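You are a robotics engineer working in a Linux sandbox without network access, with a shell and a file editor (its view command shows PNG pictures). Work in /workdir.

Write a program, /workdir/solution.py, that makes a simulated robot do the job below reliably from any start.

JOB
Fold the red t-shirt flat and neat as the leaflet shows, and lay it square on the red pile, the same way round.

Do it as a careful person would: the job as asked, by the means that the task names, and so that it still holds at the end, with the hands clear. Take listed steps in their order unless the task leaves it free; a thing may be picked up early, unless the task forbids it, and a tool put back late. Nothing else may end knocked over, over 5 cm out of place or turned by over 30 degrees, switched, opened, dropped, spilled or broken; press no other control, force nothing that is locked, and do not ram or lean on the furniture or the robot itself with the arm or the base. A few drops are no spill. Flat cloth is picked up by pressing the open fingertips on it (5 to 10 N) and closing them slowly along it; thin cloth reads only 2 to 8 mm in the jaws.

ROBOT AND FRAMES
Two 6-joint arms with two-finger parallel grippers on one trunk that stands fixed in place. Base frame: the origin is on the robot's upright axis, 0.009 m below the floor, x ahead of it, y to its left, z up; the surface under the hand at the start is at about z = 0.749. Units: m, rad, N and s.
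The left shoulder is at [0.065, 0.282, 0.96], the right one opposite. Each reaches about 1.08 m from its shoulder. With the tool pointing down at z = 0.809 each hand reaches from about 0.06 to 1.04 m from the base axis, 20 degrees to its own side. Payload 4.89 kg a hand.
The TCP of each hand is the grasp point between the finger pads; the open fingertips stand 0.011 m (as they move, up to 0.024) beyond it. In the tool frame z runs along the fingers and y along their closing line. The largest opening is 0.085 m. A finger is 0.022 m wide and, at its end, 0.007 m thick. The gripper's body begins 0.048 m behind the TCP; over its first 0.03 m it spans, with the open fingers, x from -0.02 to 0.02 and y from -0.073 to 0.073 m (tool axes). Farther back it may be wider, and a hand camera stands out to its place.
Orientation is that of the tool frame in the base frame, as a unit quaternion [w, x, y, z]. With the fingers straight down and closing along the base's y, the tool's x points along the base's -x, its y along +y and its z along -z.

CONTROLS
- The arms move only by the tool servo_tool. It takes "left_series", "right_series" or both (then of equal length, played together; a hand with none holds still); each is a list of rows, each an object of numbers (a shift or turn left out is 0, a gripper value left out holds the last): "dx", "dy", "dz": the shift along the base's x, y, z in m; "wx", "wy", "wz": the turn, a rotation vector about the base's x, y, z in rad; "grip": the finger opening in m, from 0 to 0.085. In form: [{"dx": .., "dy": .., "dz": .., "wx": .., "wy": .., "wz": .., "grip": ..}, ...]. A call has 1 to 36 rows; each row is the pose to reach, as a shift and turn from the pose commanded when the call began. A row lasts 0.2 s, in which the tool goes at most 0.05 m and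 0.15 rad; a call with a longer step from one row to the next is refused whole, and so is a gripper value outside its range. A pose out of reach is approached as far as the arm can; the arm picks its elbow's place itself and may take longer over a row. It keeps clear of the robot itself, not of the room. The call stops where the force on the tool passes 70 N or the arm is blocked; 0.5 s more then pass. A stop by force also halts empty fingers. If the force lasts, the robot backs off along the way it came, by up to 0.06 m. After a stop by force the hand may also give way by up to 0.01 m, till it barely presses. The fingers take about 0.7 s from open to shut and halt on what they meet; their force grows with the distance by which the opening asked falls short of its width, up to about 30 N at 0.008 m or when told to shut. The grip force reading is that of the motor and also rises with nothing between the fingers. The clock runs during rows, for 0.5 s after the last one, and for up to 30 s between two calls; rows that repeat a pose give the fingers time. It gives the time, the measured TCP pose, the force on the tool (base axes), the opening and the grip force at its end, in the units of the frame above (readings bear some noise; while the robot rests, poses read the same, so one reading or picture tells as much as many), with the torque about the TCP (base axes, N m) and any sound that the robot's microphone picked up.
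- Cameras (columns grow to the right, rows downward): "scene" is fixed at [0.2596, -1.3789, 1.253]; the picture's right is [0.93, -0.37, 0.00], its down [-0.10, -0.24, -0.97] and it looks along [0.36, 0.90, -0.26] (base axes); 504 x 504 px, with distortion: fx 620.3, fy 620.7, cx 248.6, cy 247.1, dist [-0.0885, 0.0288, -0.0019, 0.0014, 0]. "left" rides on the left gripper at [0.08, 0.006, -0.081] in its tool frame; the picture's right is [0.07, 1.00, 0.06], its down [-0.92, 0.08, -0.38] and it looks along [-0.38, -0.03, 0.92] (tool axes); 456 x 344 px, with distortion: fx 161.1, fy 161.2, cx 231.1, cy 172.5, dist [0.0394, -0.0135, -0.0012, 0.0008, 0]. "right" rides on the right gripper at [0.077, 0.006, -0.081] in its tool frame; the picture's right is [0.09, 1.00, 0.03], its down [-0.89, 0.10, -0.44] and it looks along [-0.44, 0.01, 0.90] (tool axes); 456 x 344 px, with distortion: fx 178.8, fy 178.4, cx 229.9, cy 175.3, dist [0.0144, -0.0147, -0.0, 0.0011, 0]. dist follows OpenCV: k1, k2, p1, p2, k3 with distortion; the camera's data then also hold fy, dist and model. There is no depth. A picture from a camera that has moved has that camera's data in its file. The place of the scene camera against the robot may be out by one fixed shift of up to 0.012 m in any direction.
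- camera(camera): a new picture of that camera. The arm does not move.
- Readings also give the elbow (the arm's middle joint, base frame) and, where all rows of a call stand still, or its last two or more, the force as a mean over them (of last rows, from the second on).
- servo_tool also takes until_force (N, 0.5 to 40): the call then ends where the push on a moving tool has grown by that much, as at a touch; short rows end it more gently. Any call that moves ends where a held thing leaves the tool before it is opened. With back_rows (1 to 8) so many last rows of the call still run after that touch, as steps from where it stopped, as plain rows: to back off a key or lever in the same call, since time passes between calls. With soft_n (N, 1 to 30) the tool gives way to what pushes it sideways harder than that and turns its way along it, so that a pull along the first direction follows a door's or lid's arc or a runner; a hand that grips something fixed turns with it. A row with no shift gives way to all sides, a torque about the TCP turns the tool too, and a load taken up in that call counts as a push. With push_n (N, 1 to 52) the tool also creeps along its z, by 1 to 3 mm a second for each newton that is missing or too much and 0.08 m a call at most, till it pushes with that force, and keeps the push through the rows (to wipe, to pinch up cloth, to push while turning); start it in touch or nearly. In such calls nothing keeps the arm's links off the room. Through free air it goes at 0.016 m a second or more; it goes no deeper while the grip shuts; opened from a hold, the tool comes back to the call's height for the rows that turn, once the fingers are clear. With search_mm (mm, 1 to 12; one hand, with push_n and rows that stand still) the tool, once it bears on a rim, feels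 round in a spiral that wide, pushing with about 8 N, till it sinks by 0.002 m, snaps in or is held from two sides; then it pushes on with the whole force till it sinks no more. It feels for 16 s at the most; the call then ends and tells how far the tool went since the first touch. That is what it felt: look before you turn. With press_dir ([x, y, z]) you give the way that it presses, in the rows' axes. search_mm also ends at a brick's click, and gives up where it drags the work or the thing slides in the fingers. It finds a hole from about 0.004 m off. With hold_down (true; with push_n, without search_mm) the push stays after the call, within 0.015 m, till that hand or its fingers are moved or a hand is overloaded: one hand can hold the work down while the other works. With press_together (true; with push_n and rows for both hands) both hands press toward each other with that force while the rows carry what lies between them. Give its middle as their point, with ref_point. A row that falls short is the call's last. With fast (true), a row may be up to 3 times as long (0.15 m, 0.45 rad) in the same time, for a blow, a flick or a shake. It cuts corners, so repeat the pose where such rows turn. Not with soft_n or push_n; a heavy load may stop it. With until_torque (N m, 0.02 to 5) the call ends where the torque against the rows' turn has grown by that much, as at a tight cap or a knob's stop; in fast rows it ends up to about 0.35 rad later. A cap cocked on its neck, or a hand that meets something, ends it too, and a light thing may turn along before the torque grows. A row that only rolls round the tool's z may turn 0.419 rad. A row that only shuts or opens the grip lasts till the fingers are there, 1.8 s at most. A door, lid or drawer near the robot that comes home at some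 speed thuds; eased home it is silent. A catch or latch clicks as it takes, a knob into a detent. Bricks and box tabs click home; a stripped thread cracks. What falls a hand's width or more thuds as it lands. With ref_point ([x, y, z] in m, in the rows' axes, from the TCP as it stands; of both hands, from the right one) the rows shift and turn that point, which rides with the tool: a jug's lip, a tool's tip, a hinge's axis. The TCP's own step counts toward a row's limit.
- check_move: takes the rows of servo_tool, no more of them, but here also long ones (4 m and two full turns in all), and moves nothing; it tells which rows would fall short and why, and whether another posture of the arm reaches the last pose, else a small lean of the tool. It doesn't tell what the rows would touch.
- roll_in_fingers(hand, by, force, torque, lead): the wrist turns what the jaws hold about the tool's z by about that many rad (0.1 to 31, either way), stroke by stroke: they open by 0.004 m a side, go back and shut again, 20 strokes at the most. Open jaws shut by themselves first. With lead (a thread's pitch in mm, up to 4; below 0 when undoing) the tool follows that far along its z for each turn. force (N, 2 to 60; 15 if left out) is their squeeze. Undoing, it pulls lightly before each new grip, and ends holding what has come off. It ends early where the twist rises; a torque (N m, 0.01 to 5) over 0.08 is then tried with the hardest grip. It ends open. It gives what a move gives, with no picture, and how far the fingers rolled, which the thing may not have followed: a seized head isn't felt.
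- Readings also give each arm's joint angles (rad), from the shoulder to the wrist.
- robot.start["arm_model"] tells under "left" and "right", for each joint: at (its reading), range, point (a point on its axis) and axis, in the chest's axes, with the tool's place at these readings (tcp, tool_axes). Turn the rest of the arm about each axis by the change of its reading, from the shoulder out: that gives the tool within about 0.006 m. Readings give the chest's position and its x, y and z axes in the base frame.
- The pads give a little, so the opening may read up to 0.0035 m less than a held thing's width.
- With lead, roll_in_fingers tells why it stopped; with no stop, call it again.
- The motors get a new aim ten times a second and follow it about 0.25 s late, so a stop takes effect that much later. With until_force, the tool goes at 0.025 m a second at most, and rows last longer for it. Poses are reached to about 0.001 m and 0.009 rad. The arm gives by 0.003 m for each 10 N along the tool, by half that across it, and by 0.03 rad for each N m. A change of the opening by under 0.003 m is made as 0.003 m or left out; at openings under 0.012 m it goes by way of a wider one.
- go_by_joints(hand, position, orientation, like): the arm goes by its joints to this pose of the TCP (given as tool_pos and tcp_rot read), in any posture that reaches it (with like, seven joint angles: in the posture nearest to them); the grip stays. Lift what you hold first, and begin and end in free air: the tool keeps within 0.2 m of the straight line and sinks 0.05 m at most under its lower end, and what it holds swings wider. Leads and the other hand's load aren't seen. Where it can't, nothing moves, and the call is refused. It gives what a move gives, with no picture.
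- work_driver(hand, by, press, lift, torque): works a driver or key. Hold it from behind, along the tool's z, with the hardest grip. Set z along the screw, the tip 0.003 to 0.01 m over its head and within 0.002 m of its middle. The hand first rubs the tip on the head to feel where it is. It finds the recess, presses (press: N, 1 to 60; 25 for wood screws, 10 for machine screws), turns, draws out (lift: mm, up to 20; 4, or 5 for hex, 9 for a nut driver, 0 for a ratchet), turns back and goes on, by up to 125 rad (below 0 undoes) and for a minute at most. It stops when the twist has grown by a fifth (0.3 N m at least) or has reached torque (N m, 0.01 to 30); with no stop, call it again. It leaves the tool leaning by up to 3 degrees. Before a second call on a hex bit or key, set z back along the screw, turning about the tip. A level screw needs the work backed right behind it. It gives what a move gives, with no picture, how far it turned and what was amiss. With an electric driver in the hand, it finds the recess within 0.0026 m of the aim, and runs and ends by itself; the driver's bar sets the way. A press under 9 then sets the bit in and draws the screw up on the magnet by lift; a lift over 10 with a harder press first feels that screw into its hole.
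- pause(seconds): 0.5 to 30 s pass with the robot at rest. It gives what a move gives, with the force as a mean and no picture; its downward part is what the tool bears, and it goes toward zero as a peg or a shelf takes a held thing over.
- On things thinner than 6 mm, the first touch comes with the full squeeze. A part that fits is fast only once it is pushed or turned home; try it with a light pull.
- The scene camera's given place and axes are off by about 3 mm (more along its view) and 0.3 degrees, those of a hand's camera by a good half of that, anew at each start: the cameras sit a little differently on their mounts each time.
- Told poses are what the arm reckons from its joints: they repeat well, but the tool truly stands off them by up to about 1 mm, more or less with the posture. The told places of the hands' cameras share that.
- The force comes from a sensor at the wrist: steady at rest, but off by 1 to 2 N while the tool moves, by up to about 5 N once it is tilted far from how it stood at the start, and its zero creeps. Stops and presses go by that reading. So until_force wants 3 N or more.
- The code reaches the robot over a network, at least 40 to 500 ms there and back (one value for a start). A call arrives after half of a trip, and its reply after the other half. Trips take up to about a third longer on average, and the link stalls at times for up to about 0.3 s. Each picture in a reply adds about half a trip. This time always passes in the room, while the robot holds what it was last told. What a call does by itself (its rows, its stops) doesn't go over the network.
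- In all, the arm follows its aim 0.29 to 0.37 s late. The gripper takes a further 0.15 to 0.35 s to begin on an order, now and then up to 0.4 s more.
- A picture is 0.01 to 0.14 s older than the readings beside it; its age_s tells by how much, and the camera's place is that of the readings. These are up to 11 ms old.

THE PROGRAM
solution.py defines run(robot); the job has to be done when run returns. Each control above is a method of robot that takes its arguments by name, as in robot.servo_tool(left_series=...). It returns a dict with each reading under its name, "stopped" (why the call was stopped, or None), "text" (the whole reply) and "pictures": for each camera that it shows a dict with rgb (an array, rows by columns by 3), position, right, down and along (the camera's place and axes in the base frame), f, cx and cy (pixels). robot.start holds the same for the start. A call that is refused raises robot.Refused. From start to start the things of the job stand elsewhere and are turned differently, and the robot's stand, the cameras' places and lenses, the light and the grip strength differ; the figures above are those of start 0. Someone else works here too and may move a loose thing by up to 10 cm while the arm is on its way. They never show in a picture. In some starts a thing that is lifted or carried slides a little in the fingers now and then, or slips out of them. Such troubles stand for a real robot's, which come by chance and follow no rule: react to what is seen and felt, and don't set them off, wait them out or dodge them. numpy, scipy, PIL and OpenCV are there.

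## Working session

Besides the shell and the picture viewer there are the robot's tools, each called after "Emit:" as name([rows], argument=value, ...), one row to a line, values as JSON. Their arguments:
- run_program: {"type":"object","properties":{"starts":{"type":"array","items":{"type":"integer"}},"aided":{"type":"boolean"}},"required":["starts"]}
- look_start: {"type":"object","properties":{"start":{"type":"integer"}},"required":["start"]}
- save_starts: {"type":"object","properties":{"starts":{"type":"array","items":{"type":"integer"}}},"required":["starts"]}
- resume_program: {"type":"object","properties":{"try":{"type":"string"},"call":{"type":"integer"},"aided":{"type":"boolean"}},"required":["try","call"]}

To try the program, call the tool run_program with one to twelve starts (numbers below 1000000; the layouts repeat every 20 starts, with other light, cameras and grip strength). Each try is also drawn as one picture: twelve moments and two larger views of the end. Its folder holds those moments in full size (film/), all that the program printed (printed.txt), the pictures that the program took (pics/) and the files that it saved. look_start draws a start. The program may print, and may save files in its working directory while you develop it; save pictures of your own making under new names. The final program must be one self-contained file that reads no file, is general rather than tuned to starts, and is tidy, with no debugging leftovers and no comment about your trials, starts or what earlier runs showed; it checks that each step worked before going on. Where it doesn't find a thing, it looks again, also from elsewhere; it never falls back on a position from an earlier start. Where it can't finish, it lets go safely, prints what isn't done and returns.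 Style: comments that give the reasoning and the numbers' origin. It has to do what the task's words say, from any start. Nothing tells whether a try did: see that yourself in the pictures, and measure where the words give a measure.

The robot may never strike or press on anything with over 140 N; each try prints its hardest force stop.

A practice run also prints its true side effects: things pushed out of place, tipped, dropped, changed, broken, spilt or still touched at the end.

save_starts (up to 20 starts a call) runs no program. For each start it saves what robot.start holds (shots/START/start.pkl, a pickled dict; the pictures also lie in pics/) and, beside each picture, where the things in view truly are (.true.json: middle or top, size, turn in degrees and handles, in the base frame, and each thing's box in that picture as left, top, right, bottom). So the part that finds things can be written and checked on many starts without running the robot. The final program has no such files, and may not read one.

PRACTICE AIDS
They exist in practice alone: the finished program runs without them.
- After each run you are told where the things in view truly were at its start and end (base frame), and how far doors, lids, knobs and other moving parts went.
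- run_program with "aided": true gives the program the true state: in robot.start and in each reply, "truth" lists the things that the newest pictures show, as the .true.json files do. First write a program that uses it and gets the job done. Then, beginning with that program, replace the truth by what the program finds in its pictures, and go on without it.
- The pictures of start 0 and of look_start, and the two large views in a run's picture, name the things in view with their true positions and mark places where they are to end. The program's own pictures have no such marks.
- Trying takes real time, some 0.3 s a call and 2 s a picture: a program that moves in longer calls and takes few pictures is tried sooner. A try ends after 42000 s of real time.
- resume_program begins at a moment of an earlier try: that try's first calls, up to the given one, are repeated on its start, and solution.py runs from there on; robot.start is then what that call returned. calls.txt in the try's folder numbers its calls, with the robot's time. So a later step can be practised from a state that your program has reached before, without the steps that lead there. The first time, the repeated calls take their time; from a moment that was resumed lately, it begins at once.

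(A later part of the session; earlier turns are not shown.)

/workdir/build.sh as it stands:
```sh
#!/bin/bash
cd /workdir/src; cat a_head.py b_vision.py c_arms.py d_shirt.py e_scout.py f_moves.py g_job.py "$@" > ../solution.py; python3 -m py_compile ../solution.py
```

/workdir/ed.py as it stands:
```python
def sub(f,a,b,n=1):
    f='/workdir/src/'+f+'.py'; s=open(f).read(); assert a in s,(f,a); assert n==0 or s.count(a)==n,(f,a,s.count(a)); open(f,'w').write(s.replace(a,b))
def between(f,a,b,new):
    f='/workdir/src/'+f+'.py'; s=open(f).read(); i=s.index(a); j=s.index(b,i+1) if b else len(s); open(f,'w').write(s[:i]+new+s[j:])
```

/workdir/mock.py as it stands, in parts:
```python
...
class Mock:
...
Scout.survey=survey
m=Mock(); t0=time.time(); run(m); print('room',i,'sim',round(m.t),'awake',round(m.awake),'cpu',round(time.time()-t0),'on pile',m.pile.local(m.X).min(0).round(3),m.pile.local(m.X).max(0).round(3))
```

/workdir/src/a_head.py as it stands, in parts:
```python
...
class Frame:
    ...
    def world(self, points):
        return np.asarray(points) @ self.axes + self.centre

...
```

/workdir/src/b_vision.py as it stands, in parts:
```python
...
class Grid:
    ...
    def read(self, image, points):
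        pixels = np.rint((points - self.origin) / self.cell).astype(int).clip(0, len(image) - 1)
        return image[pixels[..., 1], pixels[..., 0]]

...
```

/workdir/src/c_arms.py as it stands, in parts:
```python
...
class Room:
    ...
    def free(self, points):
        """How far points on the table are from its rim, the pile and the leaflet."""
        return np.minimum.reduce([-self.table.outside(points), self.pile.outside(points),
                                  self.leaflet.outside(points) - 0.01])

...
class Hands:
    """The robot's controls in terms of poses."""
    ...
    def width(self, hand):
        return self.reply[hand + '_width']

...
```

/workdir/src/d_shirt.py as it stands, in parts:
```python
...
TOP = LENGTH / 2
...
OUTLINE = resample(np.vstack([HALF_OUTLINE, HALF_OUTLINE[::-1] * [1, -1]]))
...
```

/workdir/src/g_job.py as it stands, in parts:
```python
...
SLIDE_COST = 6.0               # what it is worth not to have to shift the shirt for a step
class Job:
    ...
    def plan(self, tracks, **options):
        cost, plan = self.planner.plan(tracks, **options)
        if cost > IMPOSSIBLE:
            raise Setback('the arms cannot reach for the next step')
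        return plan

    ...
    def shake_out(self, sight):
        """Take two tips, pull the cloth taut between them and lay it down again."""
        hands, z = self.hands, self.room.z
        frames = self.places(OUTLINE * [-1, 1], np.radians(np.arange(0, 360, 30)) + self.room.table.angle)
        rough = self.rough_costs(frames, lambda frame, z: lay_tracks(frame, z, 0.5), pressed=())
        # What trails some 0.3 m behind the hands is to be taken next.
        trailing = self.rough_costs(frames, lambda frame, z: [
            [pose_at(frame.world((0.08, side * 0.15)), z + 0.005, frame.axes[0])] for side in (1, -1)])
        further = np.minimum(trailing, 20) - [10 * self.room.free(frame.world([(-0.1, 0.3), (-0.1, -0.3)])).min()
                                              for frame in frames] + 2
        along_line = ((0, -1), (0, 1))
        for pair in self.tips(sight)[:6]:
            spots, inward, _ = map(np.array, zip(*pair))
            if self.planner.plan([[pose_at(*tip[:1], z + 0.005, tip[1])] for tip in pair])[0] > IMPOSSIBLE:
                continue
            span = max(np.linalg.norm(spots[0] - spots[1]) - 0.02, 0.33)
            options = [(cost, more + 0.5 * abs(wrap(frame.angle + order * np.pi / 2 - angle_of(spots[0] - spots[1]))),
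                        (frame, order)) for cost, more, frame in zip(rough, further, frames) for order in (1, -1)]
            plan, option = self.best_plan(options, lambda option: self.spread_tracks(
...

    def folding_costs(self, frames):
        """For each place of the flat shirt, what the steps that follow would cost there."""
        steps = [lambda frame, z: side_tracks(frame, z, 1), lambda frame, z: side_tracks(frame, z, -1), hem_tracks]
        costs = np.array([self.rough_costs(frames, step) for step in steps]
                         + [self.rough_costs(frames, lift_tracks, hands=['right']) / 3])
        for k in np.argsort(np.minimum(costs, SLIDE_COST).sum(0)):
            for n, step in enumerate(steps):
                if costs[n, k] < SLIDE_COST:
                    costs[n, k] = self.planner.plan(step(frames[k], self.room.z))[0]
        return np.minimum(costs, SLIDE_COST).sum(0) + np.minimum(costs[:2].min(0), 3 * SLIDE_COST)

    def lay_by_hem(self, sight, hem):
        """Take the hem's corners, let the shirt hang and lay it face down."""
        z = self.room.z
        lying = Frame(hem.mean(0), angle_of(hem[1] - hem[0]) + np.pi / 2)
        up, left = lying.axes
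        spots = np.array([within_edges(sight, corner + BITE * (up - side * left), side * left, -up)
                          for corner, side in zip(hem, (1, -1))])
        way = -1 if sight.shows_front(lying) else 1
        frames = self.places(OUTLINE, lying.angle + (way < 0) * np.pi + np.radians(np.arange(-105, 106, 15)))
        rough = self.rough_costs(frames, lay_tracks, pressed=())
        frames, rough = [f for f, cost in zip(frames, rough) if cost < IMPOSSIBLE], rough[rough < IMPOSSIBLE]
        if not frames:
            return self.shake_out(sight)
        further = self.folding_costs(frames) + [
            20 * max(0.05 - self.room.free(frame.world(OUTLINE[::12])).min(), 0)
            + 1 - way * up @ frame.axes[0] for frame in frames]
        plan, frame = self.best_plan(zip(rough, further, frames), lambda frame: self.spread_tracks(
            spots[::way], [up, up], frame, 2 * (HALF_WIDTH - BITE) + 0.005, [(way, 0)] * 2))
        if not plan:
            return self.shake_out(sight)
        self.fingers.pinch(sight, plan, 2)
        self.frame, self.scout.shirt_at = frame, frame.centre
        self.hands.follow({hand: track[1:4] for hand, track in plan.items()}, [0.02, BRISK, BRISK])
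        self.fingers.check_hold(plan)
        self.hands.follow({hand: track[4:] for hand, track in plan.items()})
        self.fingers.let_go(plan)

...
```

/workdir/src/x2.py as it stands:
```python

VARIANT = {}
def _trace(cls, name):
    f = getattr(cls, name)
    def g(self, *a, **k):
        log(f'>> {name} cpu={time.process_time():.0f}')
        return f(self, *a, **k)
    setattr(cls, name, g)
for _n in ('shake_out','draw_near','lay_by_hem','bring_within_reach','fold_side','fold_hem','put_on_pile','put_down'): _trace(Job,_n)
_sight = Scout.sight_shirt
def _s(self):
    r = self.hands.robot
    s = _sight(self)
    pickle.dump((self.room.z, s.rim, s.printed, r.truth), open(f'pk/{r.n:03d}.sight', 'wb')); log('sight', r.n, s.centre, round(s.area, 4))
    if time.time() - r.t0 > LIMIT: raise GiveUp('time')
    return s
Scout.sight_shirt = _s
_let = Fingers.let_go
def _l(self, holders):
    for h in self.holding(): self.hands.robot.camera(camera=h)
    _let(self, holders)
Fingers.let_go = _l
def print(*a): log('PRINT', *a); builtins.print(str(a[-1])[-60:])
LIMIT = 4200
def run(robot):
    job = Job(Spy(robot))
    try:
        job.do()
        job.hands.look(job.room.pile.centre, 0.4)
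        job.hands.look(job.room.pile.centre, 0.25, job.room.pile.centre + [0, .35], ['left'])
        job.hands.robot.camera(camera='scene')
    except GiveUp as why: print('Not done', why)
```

```bash
cd /workdir && python3 - <<'E'
from ed import *
sub('g_job','''        further = np.minimum(trailing, 20) - [10 * self.room.free(frame.world([(-0.1, 0.3), (-0.1, -0.3)])).min()
                                              for frame in frames] + 2
''','''        # It should also hang over the table, in case it slips, and have room to turn out wide.
        further = np.minimum(trailing, 20) + [
            20 * np.maximum(0.08 - self.room.free(frame.world([(-0.1, 0.3), (-0.1, -0.3), (TOP + 0.06, 0)])), 0).sum()
            for frame in frames]
''')
sub('g_job','''        for k in np.argsort(np.minimum(costs, SLIDE_COST).sum(0)):
            for n, step in enumerate(steps):
                if costs[n, k] < SLIDE_COST:
                    costs[n, k] = self.planner.plan(step(frames[k], self.room.z))[0]
        return np.minimum(costs, SLIDE_COST).sum(0) + np.minimum(costs[:2].min(0), 3 * SLIDE_COST)
''','''
        def total(costs):
            return np.minimum(costs, SLIDE_COST).sum(0) + np.minimum(costs[:2].min(0), 3 * SLIDE_COST)

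        # The rough costs ignore the other arm, so the promising places are planned in full.
        least = np.inf
        for k in np.argsort(total(costs) + so_far):
            if total(costs[:, k]) + so_far[k] < least + 1.5:
                costs[:3, k] = [self.planner.plan(step(frames[k], self.room.z))[0] for step in steps]
                least = min(least, total(costs[:, k]) + so_far[k])
        return total(costs)
''')
sub('g_job','def folding_costs(self, frames):','def folding_costs(self, frames, so_far):')
sub('g_job','''        further = self.folding_costs(frames) + [
            20 * max(0.05 - self.room.free(frame.world(OUTLINE[::12])).min(), 0)
            + 1 - way * up @ frame.axes[0] for frame in frames]
''','''        further = np.array([20 * max(0.05 - self.room.free(frame.world(OUTLINE[::12])).min(), 0)
                            + 1 - way * up @ frame.axes[0] for frame in frames])
        further += self.folding_costs(frames, rough + further)
''')
s=open('mock.py').read()
s=s.replace("m=Mock(); t0","""REC=[]
_play=Hands.play
def play(self,rows,grip=None,**o):
    r=_play(self,rows,grip,**o); REC.append((sys._getframe(1).f_code.co_name+'/'+sys._getframe(2).f_code.co_name,{h:(np.array([self.pose[h]]) if 'until_force' in o else v) for h,v in rows.items()},self.width('right'))); return r
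Hands.play=play
m=Mock(); t0""")+"pickle.dump(REC,open('rec.pkl','wb'))\n"
open('mock.py','w').write(s)
E
./build.sh dev.py x2.py; export OMP_NUM_THREADS=1 OPENBLAS_NUM_THREADS=1; echo 2 4 8 12 16 1 10 6 13| xargs -n1 -P2 timeout 300 python3 mock.py 2>&1 | grep -v '^\[' | head -30; grep -h 'PRINT' mk/*/log.txt; for i in 2 4 8 12 16 1 10 6 13; do echo $i $(grep '>>' mk/m_start$i/log.txt | cut -d' ' -f2) $(grep -m1 'fit ((), F' mk/m_start$i/log.txt); done
```

```text
-0.016
-0.026
-0.035
-0.044
-0.022
0.161
0.161
0.161
0.161
0.161
0.161
0.161
0.161
0.161
0.161
0.161
0.161
0.161
0.161
0.161
0.161
0.165
0.165
0.165
0.165
0.165
0.165
0.165
0.165
0.165
PRINT Trying again: the shirt is no longer where it was seen
PRINT Trying again: no clear way for the hands
PRINT Trying again: no clear way for the hands
PRINT Trying again: no clear way for the hands
PRINT Trying again: no clear way for the hands
PRINT Trying again: no clear way for the hands
PRINT Trying again: no clear way for the hands
PRINT Trying again: no clear way for the hands
PRINT Trying again: no clear way for the hands
PRINT Trying again: no clear way for the hands
PRINT Trying again: no clear way for the hands
PRINT Trying again: no clear way for the hands
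PRINT Trying again: no clear way for the hands
PRINT Trying again: no clear way for the hands
PRINT Trying again: no clear way for the hands
PRINT Trying again: no clear way for the hands
PRINT Trying again: no clear way for the hands
PRINT Trying again: no clear way for the hands
PRINT Trying again: no clear way for the hands
PRINT Trying again: no clear way for the hands
PRINT Trying again: no clear way for the hands
PRINT Trying again: no clear way for the hands
PRINT Trying again: no clear way for the hands
PRINT Trying again: no clear way for the hands
PRINT Trying again: no clear way for the hands
PRINT Trying again: no clear way for the hands
PRINT Trying again: no clear way for the hands
PRINT Trying again: no clear way for the hands
PRINT Not done the shirt did not come out folded
PRINT room 1 sim 422 awake 31 cpu 47 on pile [-0.037  0.25 ] [0.441 0.777]
PRINT Trying again: the shirt is no longer where it was seen
PRINT   !! arms 6 -0.016
PRINT   !! arms 7 -0.023
PRINT   !! arms 8 -0.031
PRINT   !! arms 9 -0.038
PRINT   !! arms 10 -0.045
PRINT   !! arms 11 -0.05
PRINT   !! arms 12 -0.054
PRINT   !! arms 13 -0.057
PRINT   !! arms 0 -0.048
PRINT   !! arms 1 -0.015
PRINT Trying again: the shirt is no longer where it was seen
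PRINT Trying again: the shirt is no longer where it was seen
PRINT Trying again: the shirt is no longer where it was seen
PRINT Trying again: the shirt is no longer where it was seen
PRINT Trying again: the shirt is no longer where it was seen
PRINT Trying again: the shirt is no longer where it was seen
PRINT Trying again: the shirt is no longer where it was seen
PRINT Trying again: the shirt is no longer where it was seen
PRINT Trying again: the shirt is no longer where it was seen
PRINT Trying again: the shirt is no longer where it was seen
PRINT Trying again: the shirt is no longer where it was seen
PRINT Trying again: the shirt is no longer where it was seen
PRINT Trying again: the shirt is no longer where it was seen
PRINT Trying again: the shirt is no longer where it was seen
PRINT Trying again: the shirt is no longer where it was seen
PRINT Trying again: the shirt is no longer where it was seen
PRINT Trying again: the shirt is no longer where it was seen
PRINT Trying again: the shirt is no longer where it was seen
PRINT Trying again: the shirt is no longer where it was seen
PRINT Trying again: the shirt is no longer where it was seen
PRINT Trying again: the shirt is no longer where it was seen
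PRINT Trying again: the shirt is no longer where it was seen
PRINT Trying again: the shirt is no longer where it was seen
PRINT Trying again: the shirt is no longer where it was seen
PRINT Trying again: the shirt is no longer where it was seen
PRINT Trying again: the shirt is no longer where it was seen
PRINT Not done the shirt did not come out folded
PRINT room 10 sim 612 awake 40 cpu 202 on pile [-0.38   0.257] [0.136 0.722]
PRINT   !! reach right 0 [ 0.83  0.    0.84  1.73 -0.15 -0.02] 0.011 0.165
PRINT   !! reach right 1 [ 0.84  0.01  0.8   1.73 -0.15 -0.02] 0.024 0.165
PRINT   !! reach right 2 [ 0.86  0.02  0.77  1.73 -0.15 -0.02] 0.039 0.165
PRINT   !! reach right 3 [ 0.86  0.02  0.75  1.73 -0.15 -0.02] 0.037 0.165
PRINT   !! reach right 4 [ 0.86  0.02  0.74  1.73 -0.15 -0.02] 0.036 0.165
PRINT   !! reach right 0 [ 0.86  0.02  0.74  1.73 -0.15 -0.02] 0.036 0.165
PRINT   !! reach right 1 [ 0.86  0.02  0.74  1.73 -0.15 -0.02] 0.036 0.165
PRINT   !! reach right 2 [ 0.86  0.02  0.74  1.73 -0.15 -0.02] 0.036 0.165
PRINT   !! reach right 0 [ 0.86  0.02  0.74  1.73 -0.15 -0.02] 0.036 0.165
PRINT   !! reach right 1 [ 0.86  0.02  0.74  1.73 -0.15 -0.02] 0.036 0.165
PRINT   !! reach right 2 [ 0.86  0.02  0.74  1.73 -0.15 -0.02] 0.036 0.165
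PRINT   !! reach right 3 [ 0.86  0.02  0.74  1.73 -0.15 -0.02] 0.032 0.165
PRINT   !! reach right 4 [ 0.85  0.02  0.74  1.73 -0.15 -0.02] 0.028 0.165
PRINT   !! reach right 5 [ 0.85  0.02  0.74  1.73 -0.15 -0.02] 0.024 0.165
PRINT   !! reach right 6 [ 0.84  0.02  0.74  1.73 -0.15 -0.02] 0.02 0.165
PRINT   !! reach right 7 [ 0.84  0.02  0.74  1.73 -0.15 -0.02] 0.016 0.165
PRINT room 12 sim 200 awake 75 cpu 60 on pile [-0.12  -0.103] [0.116 0.104]
PRINT Trying again: no clear way for the hands
PRINT Trying again: no clear way for the hands
PRINT Trying again: no clear way for the hands
PRINT Trying again: no clear way for the hands
PRINT Trying again: no clear way for the hands
PRINT Trying again: no clear way for the hands
PRINT Trying again: no clear way for the hands
PRINT Trying again: no clear way for the hands
PRINT Trying again: no clear way for the hands
PRINT Trying again: no clear way for the hands
PRINT Trying again: no clear way for the hands
PRINT Trying again: no clear way for the hands
PRINT Trying again: no clear way for the hands
PRINT Trying again: no clear way for the hands
PRINT Trying again: no clear way for the hands
PRINT Trying again: no clear way for the hands
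PRINT Trying again: no clear way for the hands
PRINT Trying again: no clear way for the hands
PRINT Trying again: no clear way for the hands
PRINT Trying again: no clear way for the hands
PRINT Trying again: no clear way for the hands
PRINT Trying again: no clear way for the hands
PRINT Trying again: no clear way for the hands
PRINT Trying again: no clear way for the hands
PRINT Trying again: no clear way for the hands
PRINT Trying again: no clear way for the hands
PRINT Trying again: no clear way for the hands
PRINT Not done the shirt did not come out folded
PRINT room 13 sim 444 awake 40 cpu 50 on pile [-0.135  0.419] [0.327 0.787]
PRINT   !! reach left 2 [ 0.83 -0.07  0.76  0.12 -0.01  0.07] 0.011 0.165
PRINT   !! reach left 3 [ 0.83 -0.07  0.75  0.12 -0.01  0.07] 0.01 0.165
PRINT   !! reach left 4 [ 0.83 -0.07  0.74  0.12 -0.01  0.07] 0.009 0.165
PRINT   !! reach left 0 [ 0.83 -0.07  0.74  0.12 -0.01  0.07] 0.009 0.165
PRINT   !! reach left 1 [ 0.83 -0.07  0.74  0.12 -0.01  0.07] 0.009 0.165
PRINT   !! reach left 2 [ 0.83 -0.07  0.74  0.12 -0.01  0.07] 0.009 0.165
PRINT   !! reach right 1 [ 0.83  0.01  0.8   1.69 -0.15 -0.02] 0.012 0.165
PRINT   !! reach right 2 [ 0.84  0.02  0.76  1.69 -0.15 -0.02] 0.02 0.165
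PRINT   !! reach right 3 [ 0.84  0.02  0.75  1.69 -0.15 -0.02] 0.019 0.165
PRINT   !! reach right 4 [ 0.84  0.02  0.74  1.69 -0.15 -0.02] 0.018 0.165
PRINT   !! reach right 0 [ 0.84  0.02  0.74  1.69 -0.15 -0.02] 0.018 0.165
PRINT   !! reach right 1 [ 0.84  0.02  0.74  1.69 -0.15 -0.02] 0.018 0.165
PRINT   !! reach right 2 [ 0.84  0.02  0.74  1.69 -0.15 -0.02] 0.018 0.165
PRINT   !! reach right 0 [ 0.84  0.02  0.74  1.69 -0.15 -0.02] 0.018 0.165
PRINT   !! reach right 1 [ 0.84  0.02  0.74  1.69 -0.15 -0.02] 0.018 0.165
PRINT   !! reach right 2 [ 0.84  0.02  0.74  1.69 -0.15 -0.02] 0.018 0.165
PRINT   !! reach right 3 [ 0.84  0.02  0.74  1.69 -0.15 -0.02] 0.014 0.165
PRINT   !! reach right 4 [ 0.83  0.02  0.74  1.69 -0.15 -0.02] 0.01 0.165
PRINT room 16 sim 197 awake 75 cpu 24 on pile [-0.116 -0.103] [0.118 0.103]
PRINT   !! arms 9 -0.016
PRINT   !! arms 10 -0.026
PRINT   !! arms 11 -0.035
PRINT   !! arms 12 -0.044
PRINT   !! arms 0 -0.022
PRINT   !! reach right 0 [ 0.79  0.09  0.83  1.84 -0.19  0.09] 0.014 0.161
PRINT   !! reach right 1 [ 0.81  0.1   0.8   1.84 -0.19  0.09] 0.03 0.161
PRINT   !! reach right 2 [ 0.83  0.11  0.76  1.84 -0.19  0.09] 0.048 0.161
PRINT   !! reach right 3 [ 0.83  0.11  0.75  1.84 -0.19  0.09] 0.047 0.161
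PRINT   !! reach right 4 [ 0.83  0.11  0.74  1.84 -0.19  0.09] 0.046 0.161
PRINT   !! reach right 0 [ 0.83  0.11  0.74  1.84 -0.19  0.09] 0.046 0.161
PRINT   !! reach right 1 [ 0.83  0.11  0.74  1.84 -0.19  0.09] 0.046 0.161
PRINT   !! reach right 2 [ 0.83  0.11  0.74  1.84 -0.19  0.09] 0.046 0.161
PRINT   !! reach right 0 [ 0.83  0.11  0.74  1.84 -0.19  0.09] 0.046 0.161
PRINT   !! reach right 1 [ 0.83  0.11  0.74  1.84 -0.19  0.09] 0.046 0.161
PRINT   !! reach right 2 [ 0.83  0.11  0.74  1.84 -0.19  0.09] 0.046 0.161
PRINT   !! reach right 3 [ 0.82  0.11  0.74  1.84 -0.19  0.09] 0.042 0.161
PRINT   !! reach right 4 [ 0.82  0.11  0.74  1.84 -0.19  0.09] 0.038 0.161
PRINT   !! reach right 5 [ 0.81  0.11  0.74  1.84 -0.19  0.09] 0.034 0.161
PRINT   !! reach right 6 [ 0.81  0.11  0.74  1.84 -0.19  0.09] 0.029 0.161
PRINT   !! reach right 7 [ 0.81  0.11  0.74  1.84 -0.19  0.09] 0.025 0.161
PRINT room 2 sim 193 awake 75 cpu 43 on pile [-0.117 -0.103] [0.117 0.104]
PRINT room 4 sim 201 awake 75 cpu 73 on pile [-0.117 -0.103] [0.118 0.103]
PRINT   !! reach right 1 [ 0.65  0.22  0.88 -2.36  0.06 -0.03] -0.033 -0.045
PRINT   !! reach right 2 [ 0.65  0.22  0.87 -2.48  0.06 -0.03] -0.034 -0.081
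PRINT   !! reach right 3 [ 0.65  0.22  0.87 -2.6   0.06 -0.03] -0.034 -0.117
PRINT   !! reach right 4 [ 0.65  0.22  0.87 -2.72  0.06 -0.03] -0.035 -0.153
PRINT   !! reach right 5 [ 0.65  0.22  0.87 -2.84  0.06 -0.03] -0.035 -0.19
PRINT   !! reach right 6 [ 0.65  0.22  0.87 -2.96  0.06 -0.03] -0.035 -0.226
PRINT   !! reach right 7 [ 0.65  0.22  0.86 -3.09  0.06 -0.03] -0.036 -0.262
PRINT   !! reach right 8 [ 0.65  0.22  0.86 -3.21  0.06 -0.03] -0.036 -0.298
PRINT   !! reach right 9 [ 0.65  0.22  0.86 -3.33  0.06 -0.03] -0.037 -0.335
PRINT   !! reach right 10 [ 0.65  0.22  0.86 -3.45  0.06 -0.03] -0.037 -0.371
PRINT   !! reach right 11 [ 0.65  0.22  0.86 -3.57  0.06 -0.03] -0.038 -0.407
PRINT   !! reach right 12 [ 0.65  0.22  0.85 -3.69  0.06 -0.03] -0.038 -0.443
PRINT   !! reach right 13 [ 0.65  0.22  0.85 -3.81  0.06 -0.03] -0.039 -0.48
PRINT   !! reach right 14 [ 0.65  0.22  0.85 -3.93  0.06 -0.03] -0.039 -0.516
PRINT   !! reach right 15 [ 0.65  0.22  0.85 -4.05  0.06 -0.03] -0.039 -0.552
PRINT   !! reach right 16 [ 0.65  0.22  0.85 -4.17  0.06 -0.03] -0.04 -0.588
PRINT   !! reach right 17 [ 0.65  0.22  0.84 -4.29  0.06 -0.03] -0.04 -0.625
PRINT   !! reach right 18 [ 0.65  0.22  0.84 -4.41  0.06 -0.03] -0.041 -0.661
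PRINT   !! reach right 19 [ 0.65  0.22  0.84 -4.54  0.06 -0.03] -0.041 -0.697
PRINT   !! reach right 20 [ 0.65  0.22  0.84 -4.66  0.06 -0.03] -0.041 -0.733
PRINT   !! reach right 21 [ 0.65  0.22  0.83 -4.78  0.06 -0.03] -0.042 -0.77
PRINT   !! reach right 22 [ 0.65  0.22  0.83 -4.9   0.06 -0.03] -0.042 -0.806
PRINT   !! reach right 23 [ 0.65  0.22  0.83 -5.02  0.06 -0.03] -0.042 -0.842
PRINT   !! reach right 24 [ 0.65  0.22  0.83 -5.14  0.06 -0.03] -0.043 -0.878
PRINT   !! reach right 25 [ 0.65  0.22  0.83 -5.26  0.06 -0.03] -0.043 -0.915
PRINT   !! reach right 26 [ 0.65  0.22  0.82 -5.38  0.06 -0.03] -0.044 -0.951
PRINT   !! reach right 27 [ 0.65  0.22  0.82 -5.5   0.06 -0.03] -0.044 -0.987
PRINT   !! reach right 28 [ 0.65  0.22  0.82 -5.62  0.06 -0.03] -0.044 -1.023
PRINT   !! reach right 29 [ 0.65  0.22  0.82 -5.74  0.06 -0.03] -0.045 -1.06
PRINT   !! reach right 30 [ 0.65  0.22  0.82 -5.86  0.06 -0.03] -0.045 -1.096
PRINT   !! reach right 31 [ 0.65  0.22  0.81 -5.99  0.06 -0.03] -0.045 -1.132
PRINT   !! reach right 32 [ 0.65  0.22  0.81 -6.11  0.06 -0.03] -0.046 -1.168
PRINT   !! reach right 33 [ 0.65  0.22  0.81 -6.23  0.06 -0.03] -0.046 -1.205
PRINT   !! reach right 34 [ 0.65  0.22  0.81 -6.35  0.06 -0.03] -0.046 -1.241
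PRINT   !! reach right 35 [ 0.65  0.22  0.81 -6.47  0.06 -0.03] -0.046 -1.277
PRINT   !! reach right 0 [ 0.65  0.22  0.8  -6.59  0.06 -0.03] -0.047 -1.313
PRINT   !! reach right 1 [ 0.65  0.22  0.8  -6.71  0.06 -0.03] -0.047 -1.35
PRINT   !! reach right 2 [ 0.65  0.22  0.8  -6.83  0.06 -0.03] -0.047 -1.386
PRINT   !! reach right 3 [ 0.65  0.22  0.8  -6.95  0.06 -0.03] -0.048 -1.422
PRINT   !! reach right 4 [ 0.65  0.22  0.8  -7.07  0.06 -0.03] -0.048 -1.458
PRINT   !! reach right 5 [ 0.65  0.22  0.79 -7.19  0.06 -0.03] -0.048 -1.495
PRINT   !! reach right 6 [ 0.65  0.22  0.79 -7.31  0.06 -0.03] -0.048 -1.531
PRINT   !! reach right 7 [ 0.65  0.22  0.79 -7.44  0.06 -0.03] -0.049 -1.567
PRINT   !! reach right 8 [ 0.65  0.22  0.79 -7.56  0.06 -0.03] -0.049 -1.603
PRINT   !! reach right 9 [ 0.65  0.22  0.78 -7.68  0.06 -0.03] -0.049 -1.64
PRINT   !! reach right 10 [ 0.65  0.22  0.78 -7.8   0.06 -0.03] -0.049 -1.676
PRINT   !! reach right 11 [ 0.65  0.22  0.78 -7.92  0.06 -0.03] -0.05 -1.712
PRINT   !! reach right 12 [ 0.65  0.22  0.78 -8.04  0.06 -0.03] -0.05 -1.748
PRINT   !! reach right 13 [ 0.65  0.22  0.78 -8.16  0.06 -0.03] -0.05 -1.785
PRINT   !! reach right 14 [ 0.65  0.22  0.77 -8.28  0.06 -0.03] -0.05 -1.821
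PRINT   !! reach right 15 [ 0.65  0.22  0.77 -8.4   0.06 -0.03] -0.051 -1.857
PRINT   !! reach right 16 [ 0.65  0.22  0.76 -8.4   0.06 -0.03] -0.052 -1.857
PRINT   !! reach right 17 [ 0.65  0.22  0.75 -8.4   0.06 -0.03] -0.052 -1.857
PRINT   !! reach right 0 [ 0.65  0.22  0.75 -8.4   0.06 -0.03] -0.052 -1.857
PRINT   !! reach right 1 [ 0.65  0.22  0.75 -8.4   0.06 -0.03] -0.052 -1.857
PRINT   !! reach right 2 [ 0.65  0.22  0.75 -8.4   0.06 -0.03] -0.052 -1.857
PRINT   !! reach right 3 [ 0.65  0.22  0.75 -8.4   0.06 -0.03] -0.052 -1.856
PRINT   !! reach right 4 [ 0.66  0.21  0.75 -8.4   0.06 -0.03] -0.051 -1.854
PRINT   !! reach right 5 [ 0.66  0.21  0.75 -8.4   0.06 -0.03] -0.05 -1.853
PRINT   !! reach right 6 [ 0.66  0.21  0.75 -8.4   0.06 -0.03] -0.049 -1.851
PRINT   !! reach right 7 [ 0.67  0.21  0.75 -8.4   0.06 -0.03] -0.048 -1.85
PRINT   !! reach right 0 [ 0.67  0.21  0.75 -8.52  0.06 -0.03] -0.048 -1.886
PRINT   !! reach right 1 [ 0.67  0.21  0.75 -8.64  0.05 -0.03] -0.048 -1.922
PRINT   !! reach right 2 [ 0.67  0.21  0.75 -8.76  0.05 -0.03] -0.048 -1.958
PRINT   !! reach right 3 [ 0.67  0.21  0.75 -8.89  0.05 -0.03] -0.048 -1.994
PRINT   !! reach right 4 [ 0.67  0.21  0.75 -9.01  0.05 -0.03] -0.047 -2.031
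PRINT   !! reach right 5 [ 0.67  0.21  0.76 -9.13  0.05 -0.03] -0.047 -2.067
PRINT   !! reach right 6 [ 0.67  0.21  0.76 -9.25  0.05 -0.03] -0.047 -2.103
PRINT   !! reach right 7 [ 0.67  0.21  0.76 -9.37  0.05 -0.03] -0.047 -2.139
PRINT   !! reach right 8 [ 0.67  0.21  0.76 -9.49  0.05 -0.03] -0.047 -2.175
PRINT   !! reach right 9 [ 0.67  0.21  0.76 -9.61  0.05 -0.03] -0.047 -2.211
PRINT   !! reach right 10 [ 0.67  0.21  0.76 -9.73  0.04 -0.03] -0.047 -2.247
PRINT   !! reach right 11 [ 0.67  0.21  0.76 -9.85  0.04 -0.03] -0.047 -2.284
PRINT   !! reach right 12 [ 0.67  0.21  0.76 -9.97  0.04 -0.03] -0.046 -2.32
PRINT   !! reach right 13 [  0.67   0.21   0.76 -10.09   0.04  -0.03] -0.046 -2.356
< truncated lines 263-3209 >
...215 -101.564
PRINT   !! reach right 10 [   0.56   -0.3     1.14 -341.65    0.01    0.11] -0.214 -101.601
PRINT   !! reach right 11 [   0.57   -0.3     1.14 -341.77    0.01    0.11] -0.214 -101.638
PRINT   !! reach right 12 [   0.57   -0.3     1.14 -341.9     0.01    0.11] -0.214 -101.675
PRINT   !! reach right 13 [   0.57   -0.3     1.14 -342.02    0.01    0.11] -0.213 -101.712
PRINT   !! reach right 14 [   0.57   -0.29    1.14 -342.14    0.01    0.11] -0.213 -101.749
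PRINT   !! reach right 15 [   0.57   -0.29    1.14 -342.26    0.01    0.11] -0.213 -101.785
PRINT   !! reach right 16 [   0.57   -0.29    1.14 -342.38    0.01    0.11] -0.212 -101.822
PRINT   !! reach right 17 [   0.57   -0.29    1.14 -342.5     0.01    0.11] -0.212 -101.859
PRINT   !! reach right 18 [   0.57   -0.29    1.14 -342.63    0.01    0.11] -0.212 -101.896
PRINT   !! reach right 19 [   0.57   -0.29    1.14 -342.75    0.01    0.11] -0.211 -101.933
PRINT   !! reach right 20 [   0.57   -0.29    1.14 -342.87    0.01    0.12] -0.211 -101.97
PRINT   !! reach right 21 [   0.57   -0.29    1.14 -342.99    0.01    0.12] -0.211 -102.006
PRINT   !! reach right 22 [   0.57   -0.29    1.14 -343.11    0.01    0.12] -0.21 -102.043
PRINT   !! reach right 23 [   0.57   -0.29    1.14 -343.23    0.01    0.12] -0.21 -102.08
PRINT   !! reach right 24 [   0.57   -0.29    1.14 -343.36    0.01    0.12] -0.21 -102.117
PRINT   !! reach right 25 [   0.57   -0.29    1.14 -343.48    0.01    0.12] -0.209 -102.154
PRINT   !! reach right 26 [   0.57   -0.29    1.14 -343.6     0.01    0.12] -0.209 -102.191
PRINT   !! reach right 27 [   0.57   -0.29    1.14 -343.72    0.01    0.12] -0.209 -102.228
PRINT   !! reach right 28 [   0.57   -0.29    1.14 -343.84    0.01    0.12] -0.208 -102.264
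PRINT   !! reach right 29 [   0.57   -0.28    1.14 -343.96    0.01    0.12] -0.208 -102.301
PRINT   !! reach right 30 [   0.57   -0.28    1.14 -344.09    0.01    0.12] -0.208 -102.338
PRINT   !! reach right 31 [   0.57   -0.28    1.14 -344.21    0.01    0.12] -0.207 -102.375
PRINT   !! reach right 32 [   0.57   -0.28    1.14 -344.33    0.01    0.12] -0.207 -102.412
PRINT   !! reach right 33 [   0.57   -0.28    1.14 -344.45    0.01    0.12] -0.207 -102.449
PRINT   !! reach right 34 [   0.57   -0.28    1.14 -344.57    0.01    0.12] -0.206 -102.485
PRINT   !! reach right 35 [   0.57   -0.28    1.14 -344.69    0.01    0.12] -0.206 -102.522
PRINT   !! reach right 0 [   0.57   -0.28    1.14 -344.82    0.01    0.12] -0.206 -102.559
PRINT   !! reach right 1 [   0.57   -0.28    1.14 -344.94    0.01    0.12] -0.205 -102.596
PRINT   !! reach right 2 [   0.58   -0.28    1.14 -345.06    0.01    0.12] -0.205 -102.633
PRINT   !! reach right 3 [   0.58   -0.28    1.14 -345.18    0.01    0.12] -0.205 -102.67
PRINT   !! reach right 4 [   0.58   -0.28    1.14 -345.3     0.01    0.13] -0.204 -102.706
PRINT   !! reach right 5 [   0.58   -0.28    1.14 -345.42    0.01    0.13] -0.204 -102.743
PRINT   !! reach right 6 [   0.58   -0.28    1.14 -345.55    0.01    0.13] -0.204 -102.78
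PRINT   !! reach right 7 [   0.58   -0.28    1.14 -345.67    0.01    0.13] -0.203 -102.817
PRINT   !! reach right 8 [   0.58   -0.27    1.14 -345.79    0.01    0.13] -0.203 -102.854
PRINT   !! reach right 9 [   0.58   -0.27    1.14 -345.91    0.01    0.13] -0.203 -102.891
PRINT   !! reach right 10 [   0.58   -0.27    1.14 -346.03    0.01    0.13] -0.202 -102.927
PRINT   !! reach right 11 [   0.58   -0.27    1.15 -346.15    0.01    0.13] -0.202 -102.964
PRINT   !! reach right 12 [   0.58   -0.27    1.15 -346.28    0.01    0.13] -0.202 -103.001
PRINT   !! reach right 13 [   0.58   -0.27    1.15 -346.4     0.01    0.13] -0.201 -103.038
PRINT   !! reach right 14 [   0.58   -0.27    1.15 -346.52    0.01    0.13] -0.201 -103.075
PRINT   !! reach right 15 [   0.58   -0.27    1.15 -346.64    0.01    0.13] -0.201 -103.112
PRINT   !! reach right 16 [   0.58   -0.27    1.15 -346.76    0.01    0.13] -0.2 -103.148
PRINT   !! reach right 17 [   0.58   -0.27    1.15 -346.88    0.01    0.13] -0.2 -103.185
PRINT   !! reach right 18 [   0.58   -0.27    1.15 -347.01    0.01    0.13] -0.199 -103.222
PRINT   !! reach right 19 [   0.58   -0.27    1.15 -347.13    0.01    0.13] -0.199 -103.259
PRINT   !! reach right 20 [   0.58   -0.27    1.15 -347.25    0.01    0.13] -0.199 -103.296
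PRINT   !! reach right 21 [   0.58   -0.27    1.15 -347.37    0.01    0.13] -0.198 -103.332
PRINT   !! reach right 22 [   0.58   -0.27    1.15 -347.49    0.01    0.13] -0.198 -103.369
PRINT   !! reach right 23 [   0.58   -0.26    1.15 -347.61    0.01    0.13] -0.198 -103.406
PRINT   !! reach right 24 [   0.58   -0.26    1.15 -347.74    0.01    0.13] -0.197 -103.443
PRINT   !! reach right 25 [   0.58   -0.26    1.15 -347.86    0.01    0.14] -0.197 -103.48
PRINT   !! reach right 26 [   0.58   -0.26    1.15 -347.98    0.01    0.14] -0.197 -103.517
PRINT   !! reach right 27 [   0.58   -0.26    1.15 -348.1     0.01    0.14] -0.196 -103.553
PRINT   !! reach right 28 [   0.59   -0.26    1.15 -348.22    0.01    0.14] -0.196 -103.59
PRINT   !! reach right 29 [   0.59   -0.26    1.15 -348.34    0.01    0.14] -0.196 -103.627
PRINT   !! reach right 30 [   0.59   -0.26    1.15 -348.47    0.01    0.14] -0.195 -103.664
PRINT   !! reach right 31 [   0.59   -0.26    1.15 -348.59    0.01    0.14] -0.195 -103.701
PRINT   !! reach right 32 [   0.59   -0.26    1.15 -348.71    0.01    0.14] -0.195 -103.738
PRINT   !! reach right 33 [   0.59   -0.26    1.15 -348.83    0.01    0.14] -0.194 -103.774
PRINT   !! reach right 34 [   0.59   -0.26    1.15 -348.95    0.02    0.14] -0.194 -103.811
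PRINT   !! reach right 35 [   0.59   -0.26    1.15 -349.07    0.02    0.14] -0.194 -103.848
PRINT   !! reach right 0 [   0.59   -0.26    1.15 -349.2     0.02    0.14] -0.193 -103.885
PRINT   !! reach right 1 [   0.59   -0.26    1.15 -349.32    0.02    0.14] -0.193 -103.922
PRINT   !! reach right 2 [   0.59   -0.25    1.15 -349.44    0.02    0.14] -0.193 -103.958
PRINT   !! reach right 3 [   0.59   -0.25    1.15 -349.56    0.02    0.14] -0.192 -103.995
PRINT   !! reach right 4 [   0.59   -0.25    1.15 -349.68    0.02    0.14] -0.192 -104.032
PRINT   !! reach right 5 [   0.59   -0.25    1.15 -349.8     0.02    0.14] -0.191 -104.069
PRINT   !! reach right 6 [   0.59   -0.25    1.15 -349.92    0.02    0.14] -0.191 -104.106
PRINT   !! reach right 7 [   0.59   -0.25    1.15 -350.05    0.02    0.14] -0.191 -104.142
PRINT   !! reach right 8 [   0.59   -0.25    1.15 -350.17    0.02    0.14] -0.19 -104.179
PRINT   !! reach right 9 [   0.59   -0.25    1.15 -350.29    0.02    0.15] -0.19 -104.216
PRINT   !! reach right 10 [   0.59   -0.25    1.15 -350.41    0.02    0.15] -0.19 -104.253
PRINT   !! reach right 11 [   0.59   -0.25    1.15 -350.53    0.02    0.15] -0.189 -104.29
PRINT   !! reach right 12 [   0.59   -0.25    1.15 -350.65    0.02    0.15] -0.189 -104.327
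PRINT   !! reach right 13 [   0.59   -0.25    1.15 -350.78    0.02    0.15] -0.189 -104.363
PRINT   !! reach right 14 [   0.59   -0.25    1.15 -350.9     0.02    0.15] -0.188 -104.4
PRINT   !! reach right 15 [   0.59   -0.25    1.15 -351.02    0.02    0.15] -0.188 -104.437
PRINT   !! reach right 16 [   0.59   -0.24    1.15 -351.14    0.02    0.15] -0.188 -104.474
PRINT   !! reach right 17 [   0.59   -0.24    1.15 -351.26    0.02    0.15] -0.187 -104.511
PRINT   !! reach right 18 [   0.59   -0.24    1.15 -351.38    0.02    0.15] -0.187 -104.547
PRINT   !! reach right 19 [   0.6    -0.24    1.15 -351.51    0.02    0.15] -0.186 -104.584
PRINT   !! reach right 20 [   0.6    -0.24    1.15 -351.63    0.02    0.15] -0.186 -104.621
PRINT   !! reach right 21 [   0.6    -0.24    1.15 -351.75    0.02    0.15] -0.186 -104.658
PRINT   !! reach right 22 [   0.6    -0.24    1.15 -351.87    0.02    0.15] -0.185 -104.695
PRINT   !! reach right 23 [   0.6    -0.24    1.15 -351.99    0.02    0.15] -0.185 -104.731
PRINT   !! reach right 24 [   0.6    -0.24    1.15 -352.11    0.02    0.15] -0.185 -104.768
PRINT   !! reach right 25 [   0.6    -0.24    1.15 -352.24    0.02    0.15] -0.184 -104.805
PRINT   !! reach right 26 [   0.6    -0.24    1.15 -352.36    0.02    0.15] -0.184 -104.842
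PRINT   !! reach right 27 [   0.6    -0.24    1.15 -352.48    0.02    0.15] -0.184 -104.879
PRINT   !! reach right 28 [   0.6    -0.24    1.15 -352.6     0.02    0.15] -0.183 -104.915
PRINT   !! reach right 29 [   0.6    -0.24    1.15 -352.72    0.02    0.15] -0.183 -104.952
PRINT   !! reach right 30 [   0.6    -0.24    1.15 -352.84    0.02    0.16] -0.182 -104.989
PRINT   !! reach right 31 [   0.6    -0.23    1.15 -352.97    0.02    0.16] -0.182 -105.026
PRINT   !! reach right 32 [   0.6    -0.23    1.15 -353.09    0.02    0.16] -0.182 -105.063
PRINT   !! reach right 33 [   0.6    -0.23    1.15 -353.21    0.02    0.16] -0.181 -105.099
PRINT   !! reach right 34 [   0.6    -0.23    1.15 -353.33    0.02    0.16] -0.181 -105.136
PRINT   !! reach right 35 [   0.6    -0.23    1.15 -353.45    0.02    0.16] -0.181 -105.173
PRINT   !! reach right 0 [   0.6    -0.23    1.15 -353.57    0.02    0.16] -0.18 -105.21
PRINT   !! reach right 1 [   0.6    -0.23    1.15 -353.7     0.02    0.16] -0.18 -105.247
PRINT   !! reach right 2 [   0.6    -0.23    1.15 -353.82    0.02    0.16] -0.18 -105.284
PRINT   !! reach right 3 [   0.6    -0.23    1.15 -353.94    0.02    0.16] -0.179 -105.32
PRINT   !! reach right 4 [   0.6    -0.23    1.15 -354.06    0.02    0.16] -0.179 -105.357
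PRINT   !! reach right 5 [   0.6    -0.23    1.15 -354.18    0.02    0.16] -0.178 -105.394
PRINT   !! reach right 6 [   0.6    -0.23    1.15 -354.3     0.02    0.16] -0.178 -105.431
PRINT   !! reach right 7 [   0.6    -0.23    1.15 -354.43    0.02    0.16] -0.178 -105.467
PRINT   !! reach right 8 [   0.6    -0.23    1.15 -354.55    0.02    0.16] -0.177 -105.504
PRINT   !! reach right 9 [   0.6    -0.23    1.15 -354.67    0.02    0.16] -0.177 -105.541
PRINT   !! reach right 10 [   0.61   -0.22    1.15 -354.79    0.02    0.16] -0.177 -105.578
PRINT   !! reach right 11 [   0.61   -0.22    1.15 -354.91    0.02    0.16] -0.176 -105.615
PRINT   !! reach right 12 [   0.61   -0.22    1.15 -355.03    0.02    0.16] -0.176 -105.651
PRINT   !! reach right 13 [   0.61   -0.22    1.15 -355.16    0.02    0.16] -0.176 -105.688
PRINT   !! reach right 14 [   0.61   -0.22    1.15 -355.28    0.02    0.17] -0.175 -105.725
PRINT   !! reach right 15 [   0.61   -0.22    1.15 -355.4     0.02    0.17] -0.175 -105.762
PRINT   !! reach right 16 [   0.61   -0.22    1.15 -355.52    0.02    0.17] -0.174 -105.799
PRINT   !! reach right 17 [   0.61   -0.22    1.15 -355.64    0.02    0.17] -0.174 -105.835
PRINT   !! reach right 18 [   0.61   -0.22    1.15 -355.76    0.02    0.17] -0.174 -105.872
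PRINT   !! reach right 0 [ 0.8   0.05  0.84  1.86 -0.15 -0.04] 0.017 0.165
PRINT   !! reach right 1 [ 0.82  0.07  0.8   1.86 -0.15 -0.04] 0.037 0.165
PRINT   !! reach right 2 [ 0.85  0.08  0.77  1.86 -0.15 -0.04] 0.058 0.165
PRINT   !! reach right 3 [ 0.85  0.08  0.75  1.86 -0.15 -0.04] 0.056 0.165
PRINT   !! reach right 4 [ 0.85  0.08  0.74  1.86 -0.15 -0.04] 0.055 0.165
PRINT   !! reach right 0 [ 0.85  0.08  0.74  1.86 -0.15 -0.04] 0.055 0.165
PRINT   !! reach right 1 [ 0.85  0.08  0.74  1.86 -0.15 -0.04] 0.055 0.165
PRINT   !! reach right 2 [ 0.85  0.08  0.74  1.86 -0.15 -0.04] 0.055 0.165
PRINT   !! reach right 0 [ 0.85  0.08  0.74  1.86 -0.15 -0.04] 0.055 0.165
PRINT   !! reach right 1 [ 0.85  0.08  0.74  1.86 -0.15 -0.04] 0.055 0.165
PRINT   !! reach right 2 [ 0.85  0.08  0.74  1.86 -0.15 -0.04] 0.055 0.165
PRINT   !! reach right 3 [ 0.84  0.08  0.74  1.86 -0.15 -0.04] 0.051 0.165
PRINT   !! reach right 4 [ 0.84  0.08  0.74  1.86 -0.15 -0.04] 0.047 0.165
PRINT   !! reach right 5 [ 0.83  0.08  0.74  1.86 -0.15 -0.04] 0.043 0.165
PRINT   !! reach right 6 [ 0.83  0.08  0.74  1.86 -0.15 -0.04] 0.038 0.165
PRINT   !! reach right 7 [ 0.82  0.07  0.74  1.86 -0.15 -0.04] 0.034 0.165
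PRINT room 8 sim 194 awake 75 cpu 23 on pile [-0.116 -0.103] [0.118 0.103]
2 shake_out lay_by_hem fold_side fold_side fold_hem put_on_pile fit ((), False) 0.006 [0.584 0.129] 195.5
4 shake_out lay_by_hem fold_side fold_side fold_hem put_on_pile fit ((), False) 0.007 [0.551 0.056] 185.1
8 shake_out lay_by_hem fold_side fold_side fold_hem put_on_pile fit ((), False) 0.007 [0.604 0.091] 196.4
12 shake_out lay_by_hem fold_side fold_side fold_hem put_on_pile fit ((), False) 0.007 [0.621 0.059] 189.1
16 shake_out lay_by_hem fold_side fold_side fold_hem put_on_pile fit ((), False) 0.007 [0.604 0.069] 186.6
1 shake_out draw_near put_down shake_out lay_by_hem fold_side put_down fold_side put_down fold_side put_down fold_side put_down fold_side put_down fold_side put_down fold_side put_down fold_side put_down fold_side put_down fold_side put_down fold_side put_down fold_side put_down fold_side put_down fold_side put_down fold_side put_down fold_side put_down fold_side put_down fold_side put_down fold_side put_down fold_side put_down fold_side put_down fold_side put_down fold_side put_down fold_side put_down fold_side put_down fold_side put_down fold_side put_down fit ((), False) 0.008 [0.727 0.114] 193.0
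10 shake_out put_down shake_out lay_by_hem fold_side fold_side bring_within_reach put_down fold_side bring_within_reach put_down fold_side bring_within_reach put_down fold_side bring_within_reach put_down fold_side bring_within_reach put_down fold_side bring_within_reach put_down fold_side bring_within_reach put_down fold_side bring_within_reach put_down fold_side bring_within_reach put_down fold_side bring_within_reach put_down fold_side bring_within_reach put_down fold_side bring_within_reach put_down fold_side bring_within_reach put_down fold_side bring_within_reach put_down fold_side bring_within_reach put_down fold_side bring_within_reach put_down fold_side bring_within_reach put_down fold_side bring_within_reach put_down fold_side bring_within_reach put_down fold_side bring_within_reach put_down fold_side bring_within_reach put_down fold_side bring_within_reach put_down fold_side bring_within_reach put_down fold_side bring_within_reach put_down fold_side bring_within_reach put_down fold_side bring_within_reach put_down fit ((), False) 0.007 [0.613 0.213] 130.4
6 shake_out lay_by_hem fold_side fold_side fold_hem bring_within_reach put_down fold_hem bring_within_reach put_down fit ((), False) 0.008 [0.747 0.135] 193.7
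13 shake_out lay_by_hem fold_side fold_side put_down fold_side put_down fold_side put_down fold_side put_down fold_side put_down fold_side put_down fold_side put_down fold_side put_down fold_side put_down fold_side put_down fold_side put_down fold_side put_down fold_side put_down fold_side put_down fold_side put_down fold_side put_down fold_side put_down fold_side put_down fold_side put_down fold_side put_down fold_side put_down fold_side put_down fold_side put_down fold_side put_down fold_side put_down fold_side put_down fold_side put_down fit ((), False) 0.007 [0.725 0.061] 176.8
```

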